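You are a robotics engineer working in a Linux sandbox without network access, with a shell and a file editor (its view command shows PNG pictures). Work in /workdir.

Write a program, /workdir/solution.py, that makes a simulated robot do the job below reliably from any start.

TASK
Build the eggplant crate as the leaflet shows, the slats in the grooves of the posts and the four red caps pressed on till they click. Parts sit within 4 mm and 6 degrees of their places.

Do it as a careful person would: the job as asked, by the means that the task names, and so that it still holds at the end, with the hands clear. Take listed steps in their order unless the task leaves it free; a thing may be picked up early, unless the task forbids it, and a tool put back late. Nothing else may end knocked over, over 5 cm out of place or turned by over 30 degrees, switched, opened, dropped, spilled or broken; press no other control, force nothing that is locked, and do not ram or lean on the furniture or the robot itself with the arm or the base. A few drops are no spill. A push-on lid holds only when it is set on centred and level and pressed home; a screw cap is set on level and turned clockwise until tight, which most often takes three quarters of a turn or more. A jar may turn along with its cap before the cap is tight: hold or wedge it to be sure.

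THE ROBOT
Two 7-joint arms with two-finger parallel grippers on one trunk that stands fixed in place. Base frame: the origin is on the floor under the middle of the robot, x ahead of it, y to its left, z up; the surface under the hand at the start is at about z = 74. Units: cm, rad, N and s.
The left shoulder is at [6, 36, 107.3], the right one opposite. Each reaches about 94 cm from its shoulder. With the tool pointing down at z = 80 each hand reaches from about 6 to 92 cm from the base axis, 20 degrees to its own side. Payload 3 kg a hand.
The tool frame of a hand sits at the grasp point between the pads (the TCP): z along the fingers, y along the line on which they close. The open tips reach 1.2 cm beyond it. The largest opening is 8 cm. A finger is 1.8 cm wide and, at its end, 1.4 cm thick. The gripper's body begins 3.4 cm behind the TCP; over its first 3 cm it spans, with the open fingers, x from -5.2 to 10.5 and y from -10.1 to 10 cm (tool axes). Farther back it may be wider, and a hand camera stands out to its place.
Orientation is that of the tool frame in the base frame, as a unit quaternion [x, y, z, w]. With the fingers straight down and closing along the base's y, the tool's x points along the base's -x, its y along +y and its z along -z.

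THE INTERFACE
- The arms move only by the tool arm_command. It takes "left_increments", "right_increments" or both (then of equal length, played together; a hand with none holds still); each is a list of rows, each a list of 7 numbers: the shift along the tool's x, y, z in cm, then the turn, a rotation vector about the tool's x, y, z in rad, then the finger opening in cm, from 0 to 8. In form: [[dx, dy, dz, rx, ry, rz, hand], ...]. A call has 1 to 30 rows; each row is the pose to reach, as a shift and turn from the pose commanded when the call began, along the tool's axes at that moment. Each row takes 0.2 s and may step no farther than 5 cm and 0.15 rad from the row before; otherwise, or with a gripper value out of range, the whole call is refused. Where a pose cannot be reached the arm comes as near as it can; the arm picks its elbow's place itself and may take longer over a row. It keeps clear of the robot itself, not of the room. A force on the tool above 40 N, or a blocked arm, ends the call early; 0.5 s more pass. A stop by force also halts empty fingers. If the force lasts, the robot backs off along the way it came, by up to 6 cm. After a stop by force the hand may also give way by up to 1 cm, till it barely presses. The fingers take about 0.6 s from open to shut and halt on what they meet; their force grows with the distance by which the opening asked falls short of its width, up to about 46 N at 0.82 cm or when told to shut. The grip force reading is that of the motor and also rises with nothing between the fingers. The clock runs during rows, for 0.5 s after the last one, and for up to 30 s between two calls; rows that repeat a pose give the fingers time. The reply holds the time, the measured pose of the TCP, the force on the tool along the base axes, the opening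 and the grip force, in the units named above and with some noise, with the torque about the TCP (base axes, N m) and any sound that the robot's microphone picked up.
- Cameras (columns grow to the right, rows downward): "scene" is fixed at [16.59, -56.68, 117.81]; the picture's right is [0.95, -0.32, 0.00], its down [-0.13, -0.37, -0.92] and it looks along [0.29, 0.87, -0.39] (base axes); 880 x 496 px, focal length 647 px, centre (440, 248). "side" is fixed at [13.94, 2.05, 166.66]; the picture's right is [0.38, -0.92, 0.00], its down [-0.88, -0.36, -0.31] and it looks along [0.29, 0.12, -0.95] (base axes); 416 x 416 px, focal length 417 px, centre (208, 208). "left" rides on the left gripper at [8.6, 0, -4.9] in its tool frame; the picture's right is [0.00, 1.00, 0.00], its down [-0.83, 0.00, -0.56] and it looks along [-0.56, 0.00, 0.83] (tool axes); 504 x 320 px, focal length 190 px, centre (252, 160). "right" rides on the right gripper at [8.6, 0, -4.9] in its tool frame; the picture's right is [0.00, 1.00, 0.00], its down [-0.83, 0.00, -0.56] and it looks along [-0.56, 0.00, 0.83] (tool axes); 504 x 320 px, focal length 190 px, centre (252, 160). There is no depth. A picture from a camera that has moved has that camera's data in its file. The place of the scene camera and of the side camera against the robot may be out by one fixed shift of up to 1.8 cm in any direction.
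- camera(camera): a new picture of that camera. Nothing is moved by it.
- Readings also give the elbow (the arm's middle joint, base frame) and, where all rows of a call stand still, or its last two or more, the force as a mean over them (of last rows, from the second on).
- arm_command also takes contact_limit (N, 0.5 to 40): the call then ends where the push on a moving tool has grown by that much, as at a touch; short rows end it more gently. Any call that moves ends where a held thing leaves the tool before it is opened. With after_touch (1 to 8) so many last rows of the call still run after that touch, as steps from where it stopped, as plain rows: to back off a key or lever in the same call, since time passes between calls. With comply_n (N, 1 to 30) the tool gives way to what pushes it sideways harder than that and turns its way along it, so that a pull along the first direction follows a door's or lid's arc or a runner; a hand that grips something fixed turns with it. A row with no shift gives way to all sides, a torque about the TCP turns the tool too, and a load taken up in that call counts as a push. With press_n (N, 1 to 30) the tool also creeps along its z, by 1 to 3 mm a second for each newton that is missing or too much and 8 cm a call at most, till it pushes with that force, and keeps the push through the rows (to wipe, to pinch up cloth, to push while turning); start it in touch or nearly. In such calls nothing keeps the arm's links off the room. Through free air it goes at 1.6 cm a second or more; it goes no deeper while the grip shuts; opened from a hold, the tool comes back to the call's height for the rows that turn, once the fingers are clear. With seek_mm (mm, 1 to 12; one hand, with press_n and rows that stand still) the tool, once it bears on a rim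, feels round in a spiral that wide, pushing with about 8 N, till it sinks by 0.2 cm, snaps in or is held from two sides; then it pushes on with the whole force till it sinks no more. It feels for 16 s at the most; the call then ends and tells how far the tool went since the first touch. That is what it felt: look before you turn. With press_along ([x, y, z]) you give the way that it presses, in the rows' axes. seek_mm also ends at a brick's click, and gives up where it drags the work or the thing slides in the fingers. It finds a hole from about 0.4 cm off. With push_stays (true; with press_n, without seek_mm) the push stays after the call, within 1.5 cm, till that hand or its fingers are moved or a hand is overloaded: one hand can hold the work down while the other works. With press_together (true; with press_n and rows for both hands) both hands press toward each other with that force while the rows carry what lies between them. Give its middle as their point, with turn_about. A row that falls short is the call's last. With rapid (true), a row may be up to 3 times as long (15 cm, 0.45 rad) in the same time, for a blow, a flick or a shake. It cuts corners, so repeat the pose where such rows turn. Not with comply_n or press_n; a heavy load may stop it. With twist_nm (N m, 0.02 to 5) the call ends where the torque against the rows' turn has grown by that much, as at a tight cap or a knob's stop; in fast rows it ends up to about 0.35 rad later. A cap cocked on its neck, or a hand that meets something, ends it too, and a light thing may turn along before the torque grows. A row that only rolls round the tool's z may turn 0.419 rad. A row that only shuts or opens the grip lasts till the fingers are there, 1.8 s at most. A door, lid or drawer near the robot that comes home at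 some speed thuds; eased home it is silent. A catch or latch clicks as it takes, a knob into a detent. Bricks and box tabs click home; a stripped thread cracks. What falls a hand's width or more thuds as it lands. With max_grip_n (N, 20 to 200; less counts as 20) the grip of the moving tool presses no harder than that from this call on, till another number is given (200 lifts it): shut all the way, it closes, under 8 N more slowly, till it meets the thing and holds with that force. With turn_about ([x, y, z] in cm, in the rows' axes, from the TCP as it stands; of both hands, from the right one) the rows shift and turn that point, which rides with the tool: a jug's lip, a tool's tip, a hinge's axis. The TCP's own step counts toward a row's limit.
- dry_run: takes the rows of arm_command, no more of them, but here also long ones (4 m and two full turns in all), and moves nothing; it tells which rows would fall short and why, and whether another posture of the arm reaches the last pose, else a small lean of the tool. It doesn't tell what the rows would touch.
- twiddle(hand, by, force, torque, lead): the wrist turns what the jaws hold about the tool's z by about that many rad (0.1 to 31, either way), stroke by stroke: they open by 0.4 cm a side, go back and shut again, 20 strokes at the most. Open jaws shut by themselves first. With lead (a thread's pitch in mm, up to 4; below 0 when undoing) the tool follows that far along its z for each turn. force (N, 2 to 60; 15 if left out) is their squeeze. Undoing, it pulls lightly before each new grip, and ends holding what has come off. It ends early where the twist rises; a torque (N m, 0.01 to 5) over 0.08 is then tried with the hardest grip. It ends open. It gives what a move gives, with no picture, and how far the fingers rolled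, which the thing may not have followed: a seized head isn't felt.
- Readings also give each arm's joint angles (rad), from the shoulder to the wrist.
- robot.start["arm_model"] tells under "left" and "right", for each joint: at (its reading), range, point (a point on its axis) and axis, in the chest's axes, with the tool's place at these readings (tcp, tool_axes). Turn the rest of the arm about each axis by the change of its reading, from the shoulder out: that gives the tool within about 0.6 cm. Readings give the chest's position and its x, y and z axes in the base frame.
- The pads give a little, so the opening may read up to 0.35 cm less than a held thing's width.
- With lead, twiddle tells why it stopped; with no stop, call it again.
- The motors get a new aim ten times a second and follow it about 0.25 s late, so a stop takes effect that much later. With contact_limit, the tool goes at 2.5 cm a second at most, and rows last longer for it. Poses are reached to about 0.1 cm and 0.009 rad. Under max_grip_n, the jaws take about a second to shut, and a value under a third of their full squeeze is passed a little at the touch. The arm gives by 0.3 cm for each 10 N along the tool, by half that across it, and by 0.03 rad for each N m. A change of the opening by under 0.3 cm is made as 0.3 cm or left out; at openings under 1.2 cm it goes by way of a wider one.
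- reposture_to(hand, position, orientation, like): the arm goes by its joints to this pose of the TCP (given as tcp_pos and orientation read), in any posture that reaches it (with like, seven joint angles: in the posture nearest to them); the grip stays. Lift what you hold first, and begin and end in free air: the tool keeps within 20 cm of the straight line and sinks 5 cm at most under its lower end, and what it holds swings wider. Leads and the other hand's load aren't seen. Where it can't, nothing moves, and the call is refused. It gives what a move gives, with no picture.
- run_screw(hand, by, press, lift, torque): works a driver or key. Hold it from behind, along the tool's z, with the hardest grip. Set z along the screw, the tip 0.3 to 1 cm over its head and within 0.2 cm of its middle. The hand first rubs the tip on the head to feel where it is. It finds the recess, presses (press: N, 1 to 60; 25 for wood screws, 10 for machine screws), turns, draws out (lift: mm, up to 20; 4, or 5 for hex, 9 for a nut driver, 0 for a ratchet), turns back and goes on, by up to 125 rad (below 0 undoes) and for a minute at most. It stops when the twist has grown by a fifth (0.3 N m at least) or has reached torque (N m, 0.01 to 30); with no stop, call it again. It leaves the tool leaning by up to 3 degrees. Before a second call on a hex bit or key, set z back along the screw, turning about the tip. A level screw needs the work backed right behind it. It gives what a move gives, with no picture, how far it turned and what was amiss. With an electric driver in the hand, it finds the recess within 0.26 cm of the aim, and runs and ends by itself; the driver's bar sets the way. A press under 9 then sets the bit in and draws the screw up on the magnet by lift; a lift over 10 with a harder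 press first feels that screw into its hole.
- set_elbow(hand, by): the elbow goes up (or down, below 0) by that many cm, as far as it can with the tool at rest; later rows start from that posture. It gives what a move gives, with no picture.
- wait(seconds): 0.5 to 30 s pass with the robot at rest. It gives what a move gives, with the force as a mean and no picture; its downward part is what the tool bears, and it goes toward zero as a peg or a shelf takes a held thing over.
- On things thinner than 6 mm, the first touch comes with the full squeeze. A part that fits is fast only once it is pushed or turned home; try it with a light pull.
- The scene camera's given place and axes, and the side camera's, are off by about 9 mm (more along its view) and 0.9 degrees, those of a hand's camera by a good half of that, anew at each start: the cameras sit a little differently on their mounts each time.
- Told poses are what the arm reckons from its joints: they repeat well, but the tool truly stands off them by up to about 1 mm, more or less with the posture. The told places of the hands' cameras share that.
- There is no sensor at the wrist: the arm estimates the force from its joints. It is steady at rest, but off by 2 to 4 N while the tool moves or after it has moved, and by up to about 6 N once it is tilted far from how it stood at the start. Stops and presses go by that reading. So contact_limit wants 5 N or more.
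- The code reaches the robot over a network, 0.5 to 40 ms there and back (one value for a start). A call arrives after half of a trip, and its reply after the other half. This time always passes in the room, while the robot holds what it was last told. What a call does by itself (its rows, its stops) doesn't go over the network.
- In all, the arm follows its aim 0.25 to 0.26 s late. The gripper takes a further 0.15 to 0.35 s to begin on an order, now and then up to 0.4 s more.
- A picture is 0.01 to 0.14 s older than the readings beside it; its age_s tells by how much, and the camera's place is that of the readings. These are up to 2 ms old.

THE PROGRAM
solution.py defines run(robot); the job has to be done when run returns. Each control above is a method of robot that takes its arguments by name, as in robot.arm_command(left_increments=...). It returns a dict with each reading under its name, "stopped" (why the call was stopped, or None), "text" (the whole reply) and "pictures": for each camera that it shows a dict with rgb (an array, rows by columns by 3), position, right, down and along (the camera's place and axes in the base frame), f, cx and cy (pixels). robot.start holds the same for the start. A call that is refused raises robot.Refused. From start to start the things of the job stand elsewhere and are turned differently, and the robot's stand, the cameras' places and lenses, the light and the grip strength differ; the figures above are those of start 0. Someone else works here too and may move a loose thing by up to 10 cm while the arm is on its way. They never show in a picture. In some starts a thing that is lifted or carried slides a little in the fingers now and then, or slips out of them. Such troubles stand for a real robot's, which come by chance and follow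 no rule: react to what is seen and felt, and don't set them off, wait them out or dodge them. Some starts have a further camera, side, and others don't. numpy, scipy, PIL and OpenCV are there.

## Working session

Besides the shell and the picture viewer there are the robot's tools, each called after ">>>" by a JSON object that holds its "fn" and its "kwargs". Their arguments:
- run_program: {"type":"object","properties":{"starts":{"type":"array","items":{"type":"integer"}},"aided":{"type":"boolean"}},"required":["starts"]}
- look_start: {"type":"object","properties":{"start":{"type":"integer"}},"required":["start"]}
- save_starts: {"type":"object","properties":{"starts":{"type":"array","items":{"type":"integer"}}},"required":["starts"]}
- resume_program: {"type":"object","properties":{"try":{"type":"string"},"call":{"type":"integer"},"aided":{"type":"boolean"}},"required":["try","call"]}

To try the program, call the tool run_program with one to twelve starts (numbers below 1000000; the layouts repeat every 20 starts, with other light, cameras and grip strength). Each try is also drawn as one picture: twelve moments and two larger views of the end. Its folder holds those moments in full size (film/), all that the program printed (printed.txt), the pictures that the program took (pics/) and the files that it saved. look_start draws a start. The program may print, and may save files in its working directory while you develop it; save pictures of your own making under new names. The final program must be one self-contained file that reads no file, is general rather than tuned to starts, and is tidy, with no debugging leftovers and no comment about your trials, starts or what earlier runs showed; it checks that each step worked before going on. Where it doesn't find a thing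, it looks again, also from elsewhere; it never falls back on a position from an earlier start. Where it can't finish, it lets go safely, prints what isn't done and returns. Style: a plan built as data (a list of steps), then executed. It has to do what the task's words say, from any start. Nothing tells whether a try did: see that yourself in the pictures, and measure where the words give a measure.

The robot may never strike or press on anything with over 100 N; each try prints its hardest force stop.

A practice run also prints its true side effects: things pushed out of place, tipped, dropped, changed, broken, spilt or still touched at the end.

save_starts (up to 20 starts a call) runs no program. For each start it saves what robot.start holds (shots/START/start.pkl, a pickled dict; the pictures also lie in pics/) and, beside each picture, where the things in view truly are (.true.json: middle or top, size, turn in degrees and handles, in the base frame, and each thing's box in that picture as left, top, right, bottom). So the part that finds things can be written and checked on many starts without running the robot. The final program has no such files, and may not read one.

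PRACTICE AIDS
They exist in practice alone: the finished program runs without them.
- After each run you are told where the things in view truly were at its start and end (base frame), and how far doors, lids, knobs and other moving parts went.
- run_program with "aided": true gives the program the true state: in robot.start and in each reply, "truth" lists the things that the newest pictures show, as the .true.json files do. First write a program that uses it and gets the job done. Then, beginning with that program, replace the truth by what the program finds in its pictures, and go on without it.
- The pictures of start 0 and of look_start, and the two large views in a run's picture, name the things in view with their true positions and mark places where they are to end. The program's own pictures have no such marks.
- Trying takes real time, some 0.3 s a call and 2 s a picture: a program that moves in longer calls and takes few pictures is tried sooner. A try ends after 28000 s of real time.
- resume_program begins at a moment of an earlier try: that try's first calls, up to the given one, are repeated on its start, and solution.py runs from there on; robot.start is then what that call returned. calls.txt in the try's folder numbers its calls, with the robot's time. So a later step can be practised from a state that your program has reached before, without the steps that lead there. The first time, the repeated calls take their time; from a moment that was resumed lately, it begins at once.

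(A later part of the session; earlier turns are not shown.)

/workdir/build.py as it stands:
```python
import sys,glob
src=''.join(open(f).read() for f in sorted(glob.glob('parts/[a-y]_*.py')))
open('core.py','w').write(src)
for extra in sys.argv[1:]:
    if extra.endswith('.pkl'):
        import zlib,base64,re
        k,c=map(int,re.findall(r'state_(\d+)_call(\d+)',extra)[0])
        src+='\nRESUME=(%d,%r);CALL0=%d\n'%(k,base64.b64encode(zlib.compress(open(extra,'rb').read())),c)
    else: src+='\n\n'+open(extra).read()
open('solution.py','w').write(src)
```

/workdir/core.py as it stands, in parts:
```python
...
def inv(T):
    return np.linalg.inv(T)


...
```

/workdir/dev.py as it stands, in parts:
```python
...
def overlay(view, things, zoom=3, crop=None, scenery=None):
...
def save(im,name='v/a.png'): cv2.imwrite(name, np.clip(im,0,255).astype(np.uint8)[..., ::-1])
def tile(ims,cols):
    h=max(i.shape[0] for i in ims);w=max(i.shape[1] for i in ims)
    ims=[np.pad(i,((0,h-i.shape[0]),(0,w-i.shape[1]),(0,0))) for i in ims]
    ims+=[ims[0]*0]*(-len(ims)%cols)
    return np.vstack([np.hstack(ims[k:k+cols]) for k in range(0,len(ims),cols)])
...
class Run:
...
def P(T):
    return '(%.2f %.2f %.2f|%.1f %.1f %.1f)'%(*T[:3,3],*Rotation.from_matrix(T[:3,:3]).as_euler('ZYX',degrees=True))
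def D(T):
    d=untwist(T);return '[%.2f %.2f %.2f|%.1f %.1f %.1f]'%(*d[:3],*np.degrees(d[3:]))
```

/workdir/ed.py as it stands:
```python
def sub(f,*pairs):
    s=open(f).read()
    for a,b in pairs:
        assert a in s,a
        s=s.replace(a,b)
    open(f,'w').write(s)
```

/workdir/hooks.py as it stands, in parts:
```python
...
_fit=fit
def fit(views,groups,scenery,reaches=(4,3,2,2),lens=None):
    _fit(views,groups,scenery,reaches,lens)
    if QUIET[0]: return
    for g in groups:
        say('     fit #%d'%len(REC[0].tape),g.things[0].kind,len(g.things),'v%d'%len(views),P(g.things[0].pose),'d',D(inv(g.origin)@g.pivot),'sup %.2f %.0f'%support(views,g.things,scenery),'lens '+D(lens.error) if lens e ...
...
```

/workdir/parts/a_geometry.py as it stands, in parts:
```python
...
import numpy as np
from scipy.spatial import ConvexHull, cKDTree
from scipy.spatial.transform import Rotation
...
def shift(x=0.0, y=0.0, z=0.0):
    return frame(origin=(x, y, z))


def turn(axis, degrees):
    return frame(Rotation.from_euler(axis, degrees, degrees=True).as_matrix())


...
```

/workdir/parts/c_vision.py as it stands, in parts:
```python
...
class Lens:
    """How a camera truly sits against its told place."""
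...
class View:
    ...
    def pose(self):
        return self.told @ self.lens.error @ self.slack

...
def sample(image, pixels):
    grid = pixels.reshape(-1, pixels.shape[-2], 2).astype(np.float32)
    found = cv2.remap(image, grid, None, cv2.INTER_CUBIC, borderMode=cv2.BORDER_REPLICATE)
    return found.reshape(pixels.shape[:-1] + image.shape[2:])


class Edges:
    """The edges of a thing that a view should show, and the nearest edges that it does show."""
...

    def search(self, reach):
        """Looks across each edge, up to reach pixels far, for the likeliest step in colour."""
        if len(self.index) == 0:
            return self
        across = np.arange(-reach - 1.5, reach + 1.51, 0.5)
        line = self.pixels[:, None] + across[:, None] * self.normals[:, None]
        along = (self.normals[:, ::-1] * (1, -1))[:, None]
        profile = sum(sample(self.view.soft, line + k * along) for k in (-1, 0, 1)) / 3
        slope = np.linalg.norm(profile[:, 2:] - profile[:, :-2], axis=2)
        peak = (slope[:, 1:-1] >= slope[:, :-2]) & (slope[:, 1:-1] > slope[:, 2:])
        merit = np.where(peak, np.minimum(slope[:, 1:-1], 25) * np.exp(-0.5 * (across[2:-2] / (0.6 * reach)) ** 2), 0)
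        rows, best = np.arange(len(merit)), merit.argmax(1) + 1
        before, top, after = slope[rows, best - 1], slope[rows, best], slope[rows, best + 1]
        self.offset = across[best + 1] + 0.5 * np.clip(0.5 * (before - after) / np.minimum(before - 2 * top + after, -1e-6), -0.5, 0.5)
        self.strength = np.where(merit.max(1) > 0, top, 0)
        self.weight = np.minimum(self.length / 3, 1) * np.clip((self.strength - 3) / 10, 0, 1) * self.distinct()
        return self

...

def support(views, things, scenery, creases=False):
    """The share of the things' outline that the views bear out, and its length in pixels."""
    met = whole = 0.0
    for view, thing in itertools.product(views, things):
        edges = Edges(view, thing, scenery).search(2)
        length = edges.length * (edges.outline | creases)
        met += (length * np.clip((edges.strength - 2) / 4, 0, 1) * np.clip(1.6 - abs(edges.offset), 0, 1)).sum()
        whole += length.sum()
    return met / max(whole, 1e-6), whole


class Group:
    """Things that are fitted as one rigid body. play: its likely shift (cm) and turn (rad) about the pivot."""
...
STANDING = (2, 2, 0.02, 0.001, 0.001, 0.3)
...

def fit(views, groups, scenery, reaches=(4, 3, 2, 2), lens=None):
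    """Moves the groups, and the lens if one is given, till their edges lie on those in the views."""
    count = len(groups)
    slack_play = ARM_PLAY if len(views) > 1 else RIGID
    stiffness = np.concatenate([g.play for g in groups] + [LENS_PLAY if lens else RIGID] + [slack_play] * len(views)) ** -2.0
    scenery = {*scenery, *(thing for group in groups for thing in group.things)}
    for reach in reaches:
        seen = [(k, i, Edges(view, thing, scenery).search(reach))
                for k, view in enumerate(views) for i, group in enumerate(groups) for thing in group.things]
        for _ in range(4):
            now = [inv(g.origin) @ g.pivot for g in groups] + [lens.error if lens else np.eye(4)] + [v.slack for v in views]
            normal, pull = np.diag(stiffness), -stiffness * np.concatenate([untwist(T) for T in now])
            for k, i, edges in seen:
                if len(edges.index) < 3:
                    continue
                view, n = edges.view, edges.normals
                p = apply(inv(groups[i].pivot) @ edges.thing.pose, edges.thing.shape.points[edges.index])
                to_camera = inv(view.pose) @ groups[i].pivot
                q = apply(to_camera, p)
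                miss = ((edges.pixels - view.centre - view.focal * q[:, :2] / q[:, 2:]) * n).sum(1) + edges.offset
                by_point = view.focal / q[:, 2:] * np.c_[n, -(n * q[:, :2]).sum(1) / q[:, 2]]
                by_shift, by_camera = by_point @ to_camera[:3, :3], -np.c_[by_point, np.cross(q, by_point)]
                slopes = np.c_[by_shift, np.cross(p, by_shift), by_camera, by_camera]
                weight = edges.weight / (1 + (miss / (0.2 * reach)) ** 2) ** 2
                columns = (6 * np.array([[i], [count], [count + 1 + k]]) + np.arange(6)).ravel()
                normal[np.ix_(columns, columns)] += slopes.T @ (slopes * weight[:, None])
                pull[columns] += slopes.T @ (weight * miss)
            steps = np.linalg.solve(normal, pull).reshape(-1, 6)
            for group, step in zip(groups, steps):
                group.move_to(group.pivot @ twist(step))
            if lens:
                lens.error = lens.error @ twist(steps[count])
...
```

```bash
cd /workdir && python - <<'E'
from ed import sub
sub('parts/c_vision.py',
('''    def search(self, reach):
        """Looks across each edge, up to reach pixels far, for the likeliest step in colour."""
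        if len(self.index) == 0:
            return self
        across = np.arange(-reach - 1.5, reach + 1.51, 0.5)
        line = self.pixels[:, None] + across[:, None] * self.normals[:, None]
        along = (self.normals[:, ::-1] * (1, -1))[:, None]
        profile = sum(sample(self.view.soft, line + k * along) for k in (-1, 0, 1)) / 3
        slope = np.linalg.norm(profile[:, 2:] - profile[:, :-2], axis=2)
''','''    def slopes(self, reach):
        """Steps of half a pixel across the edges, and how steeply the colour changes at the inner ones."""
        across = np.arange(-reach - 1.5, reach + 1.51, 0.5)
        line = self.pixels[:, None] + across[:, None] * self.normals[:, None]
        along = (self.normals[:, ::-1] * (1, -1))[:, None]
        profile = sum(sample(self.view.soft, line + k * along) for k in (-1, 0, 1)) / 3
        return across, np.linalg.norm(profile[:, 2:] - profile[:, :-2], axis=2)

    def search(self, reach):
        """Looks across each edge, up to reach pixels far, for the likeliest step in colour."""
        if len(self.index) == 0:
            return self
        across, slope = self.slopes(reach)
'''),
('''def support(views''','''def sweep(all_edges, far):
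    """Shifts the edges together in the picture, by up to far pixels, to where they meet the most steps in colour."""
    all_edges = [edges for edges in all_edges if len(edges.index)]
    shifts = np.mgrid[-far:far + 1, -far:far + 1].reshape(2, -1).T
    merit = np.zeros(len(shifts))
    for edges in all_edges:
        slope = gaussian_filter1d(np.minimum(edges.slopes(int(1.5 * far))[1], 15), 2, axis=1)
        columns = np.round(2 * edges.normals @ shifts.T).astype(int) + slope.shape[1] // 2
        merit += edges.length @ np.take_along_axis(slope, columns, 1)
    best = shifts[(merit * (1 - 0.05 * (shifts ** 2).sum(1) / far ** 2)).argmax()]
    for edges in all_edges:
        edges.pixels = edges.pixels + best


def support(views'''),
('''def fit(views, groups, scenery, reaches=(4, 3, 2, 2), lens=None):
    """Moves the groups, and the lens if one is given, till their edges lie on those in the views."""''',
'''def fit(views, groups, scenery, reaches=(4, 3, 2, 2), lens=None, far=0):
    """Moves the groups, and the lens if one is given, till their edges lie on those in the views, at first up to far pixels off."""'''),
('''    for reach in reaches:
        seen = [(k, i, Edges(view, thing, scenery).search(reach))
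                for k, view in enumerate(views) for i, group in enumerate(groups) for thing in group.things]
        for _ in range(4):
''','''    for round_, reach in enumerate(reaches):
        seen = []
        for (k, view), (i, group) in itertools.product(enumerate(views), enumerate(groups)):
            all_edges = [Edges(view, thing, scenery) for thing in group.things]
            if far and round_ < 2:
                sweep(all_edges, far)
            seen += [(k, i, edges.search(reach)) for edges in all_edges]
        for again in range(4):
'''),
("(1 + (miss / (0.2 * reach)) ** 2) ** 2","(1 + ((miss if again else edges.offset) / (0.2 * reach)) ** 2) ** 2"))
sub('parts/a_geometry.py',("from scipy.spatial import C","from scipy.ndimage import gaussian_filter1d\nfrom scipy.spatial import C"))
sub('hooks.py',("reaches=(4,3,2,2),lens=None):\n    _fit(views,groups,scenery,reaches,lens)","reaches=(4,3,2,2),lens=None,far=0):\n    _fit(views,groups,scenery,reaches,lens,far)"))
E
python build.py; cat > t16.py <<'E'
from dev import *
for name in ('012_start8','012_start7'):
  R=Run(name)
  ks=[k for k in R.calls if k<=(24 if name[-1]=='8' else 22)]
  for off in [(0,0,0),(1,0,2),(-1,0,-3),(0,0.8,3),(0,-1.5,0)]:
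    L=Lens();V=[R.view(k,L) for k in ks];T=V[-1].things;fl=T[0]
    fl.pose=shift(*off[:2])@fl.pose@turn('z',off[2]);t=time.time();p=P(fl.pose)
    fit(V,[Group([fl],STANDING)],T,(6,5,4,3,2,2),L,20)
    print(off,P(fl.pose),D(L.error),'%.2f'%support(V,[fl],T)[0],'%.2f'%support(V,[fl],T,True)[0],'%.1fs'%(time.time()-t))
E
python t16.py
```

```text
(0, 0, 0) (72.55 14.42 74.00|-87.9 0.0 0.0) [-0.38 0.10 0.56|-0.2 -0.4 0.3] 0.84 0.88 2.6s
(1, 0, 2) (72.55 14.42 74.00|-87.9 0.0 0.0) [-0.38 0.10 0.56|-0.2 -0.4 0.3] 0.84 0.88 2.4s
(-1, 0, -3) (72.55 14.42 74.00|-87.9 0.0 0.0) [-0.38 0.10 0.56|-0.2 -0.4 0.3] 0.84 0.88 2.2s
(0, 0.8, 3) (72.55 14.42 74.00|-87.9 0.0 0.0) [-0.38 0.10 0.56|-0.2 -0.4 0.3] 0.84 0.88 2.3s
(0, -1.5, 0) (72.55 14.42 74.00|-87.9 0.0 0.0) [-0.38 0.10 0.56|-0.2 -0.4 0.3] 0.84 0.88 2.1s
(0, 0, 0) (52.17 19.23 74.00|-1.8 -0.0 0.0) [0.25 0.01 0.55|-0.3 -0.4 0.5] 0.87 0.89 1.6s
(1, 0, 2) (52.17 19.23 74.00|-1.8 -0.0 0.0) [0.25 0.01 0.55|-0.3 -0.4 0.5] 0.87 0.89 1.8s
(-1, 0, -3) (52.17 19.23 74.00|-1.8 -0.0 0.0) [0.25 0.01 0.55|-0.3 -0.4 0.5] 0.87 0.89 1.8s
(0, 0.8, 3) (52.17 19.23 74.00|-1.8 -0.0 0.0) [0.25 0.01 0.55|-0.3 -0.4 0.5] 0.87 0.89 1.7s
(0, -1.5, 0) (52.17 19.23 74.00|-1.8 -0.0 0.0) [0.25 0.01 0.55|-0.3 -0.4 0.5] 0.87 0.89 1.9s
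```

```bash
cd /workdir && cat > t17.py <<'E'
from dev import *
ims=[]
for name in ('010_start9','012_start7'):
  R=Run(name)
  for k in R.calls:
    if R.snaps[k]['load'] is None: continue
    v=R.view(k);p=v.load
    if p.kind in('post','cap'): continue
    e=Edges(v,p,[]);sh=p.shape
    cross=abs(sh.tangents[e.index,1])>0.9
    ac,sl=e.slopes(14);out=[]
    for n in np.unique(sh.edge[e.index][cross]):
        s=sh.edge[e.index]==n;m=sl[s].mean(0);sg=np.sign(e.normals[s,1].mean());pt=sh.points[e.index][s].mean(0)
        out.append('x%.1f z%.1f v%.0f: %+.1f(%.0f)'%(pt[0],pt[2],e.pixels[s,1].mean(),sg*ac[1:-1][m.argmax()],m.max()))
    H=inv(v.hold);print(name[:3],k,p.kind[:5],'g%.0f p%.0f'%(H[0,3],np.degrees(np.arcsin(H[2,0]))),' | '.join(out))
    if name[:3]=='012': ims.append(overlay(v,[p],2,(215,0,290,320)))
save(tile(ims,len(ims)))
E
python t17.py
```

```text
010 80 long  g4 p10 x7.4 z4.4 v216: +13.5(44) | x8.8 z0.0 v138: -9.0(48) | x8.8 z4.4 v180: -12.5(2) | x8.9 z0.3 v138: -9.5(42) | x8.9 z4.1 v173: +8.5(2)
010 94 long  g-0 p10 x7.3 z4.1 v96: -9.5(4) | x7.4 z4.4 v94: -8.0(4) | x8.8 z4.4 v29: -11.5(10) | x8.9 z4.1 v28: -10.0(8)
010 107 short g-2 p5 x-5.6 z0.3 v157: +0.5(17) | x-5.6 z4.1 v210: +11.5(16) | x-5.5 z0.0 v155: +1.5(15) | x-5.5 z4.4 v219: +3.5(17) | x-4.1 z4.4 v246: +1.5(20)
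010 136 short g-2 p5 x-5.6 z0.3 v158: -11.5(35) | x-5.6 z4.1 v211: +9.5(18) | x-5.5 z0.0 v156: -10.0(39) | x-5.5 z4.4 v219: +1.5(20) | x-4.1 z4.4 v247: +0.0(22)
010 149 short g0 p10 x-5.6 z0.3 v123: +1.5(43) | x-5.6 z4.1 v152: -11.5(11) | x-5.5 z4.4 v159: -13.0(7) | x-4.1 z4.4 v198: +2.0(24)
010 161 short g0 p0 x-5.6 z0.3 v118: +1.0(23) | x-5.6 z4.1 v173: +14.5(11) | x-5.5 z0.0 v117: +2.0(18) | x-5.5 z4.4 v183: +5.0(14) | x-4.1 z4.4 v219: +2.5(47)
010 169 divid g0 p10 x-5.7 z0.3 v102: -8.5(46) | x-5.7 z7.9 v135: +6.5(8) | x-5.6 z8.2 v139: +2.0(10)
010 182 long  g4 p5 x7.4 z4.4 v224: -0.5(17) | x8.8 z0.0 v135: +0.0(73) | x8.8 z4.4 v190: +0.5(11) | x8.9 z0.3 v136: -1.0(71) | x8.9 z4.1 v182: +8.5(8)
012 79 long  g0 p10 x-7.4 z4.4 v69: +2.0(37) | x-7.3 z0.3 v73: -2.0(30) | x-7.3 z4.1 v73: -1.5(31)
012 92 long  g0 p15 x-7.4 z4.4 v68: -0.5(16) | x-7.3 z4.1 v72: -5.0(14)
012 105 short g-2 p10 x-5.6 z0.3 v154: +0.5(58) | x-5.6 z4.1 v198: +9.0(6) | x-5.5 z0.0 v153: +1.0(60) | x-5.5 z4.4 v206: +1.5(7) | x-4.1 z4.4 v240: +0.5(14)
012 134 short g-2 p5 x-5.6 z0.3 v151: +1.0(51) | x-5.6 z4.1 v206: +13.0(5) | x-5.5 z0.0 v150: +2.0(52) | x-5.5 z4.4 v215: +4.5(7) | x-4.1 z4.4 v246: +2.5(6)
012 146 short g0 p10 x-5.6 z0.3 v114: -7.5(31) | x-5.6 z4.1 v141: +9.0(14) | x-5.5 z4.4 v148: +2.5(18) | x-4.1 z4.4 v192: +1.0(28)
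012 158 short g0 p10 x-5.6 z0.3 v113: -7.5(19) | x-5.6 z4.1 v138: +10.0(19) | x-5.5 z4.4 v144: +3.5(23) | x-4.1 z4.4 v189: +2.0(32)
012 163 short g0 p10 x-5.6 z0.3 v114: +14.0(30) | x-5.6 z4.1 v140: -12.0(23) | x-5.5 z4.4 v147: -15.0(8) | x-4.1 z4.4 v191: -2.5(2)
012 171 divid g0 p10 x-5.7 z0.3 v102: -8.0(23) | x-5.7 z7.9 v132: +7.0(7) | x-5.6 z8.2 v136: +2.5(7)
012 183 long  g2 p15 
012 195 long  g2 p20 
012 207 divid g0 p10 x-5.7 z0.3 v99: -10.5(30) | x-5.7 z7.9 v132: -12.0(2) | x-5.6 z8.2 v137: +15.0(2)
```

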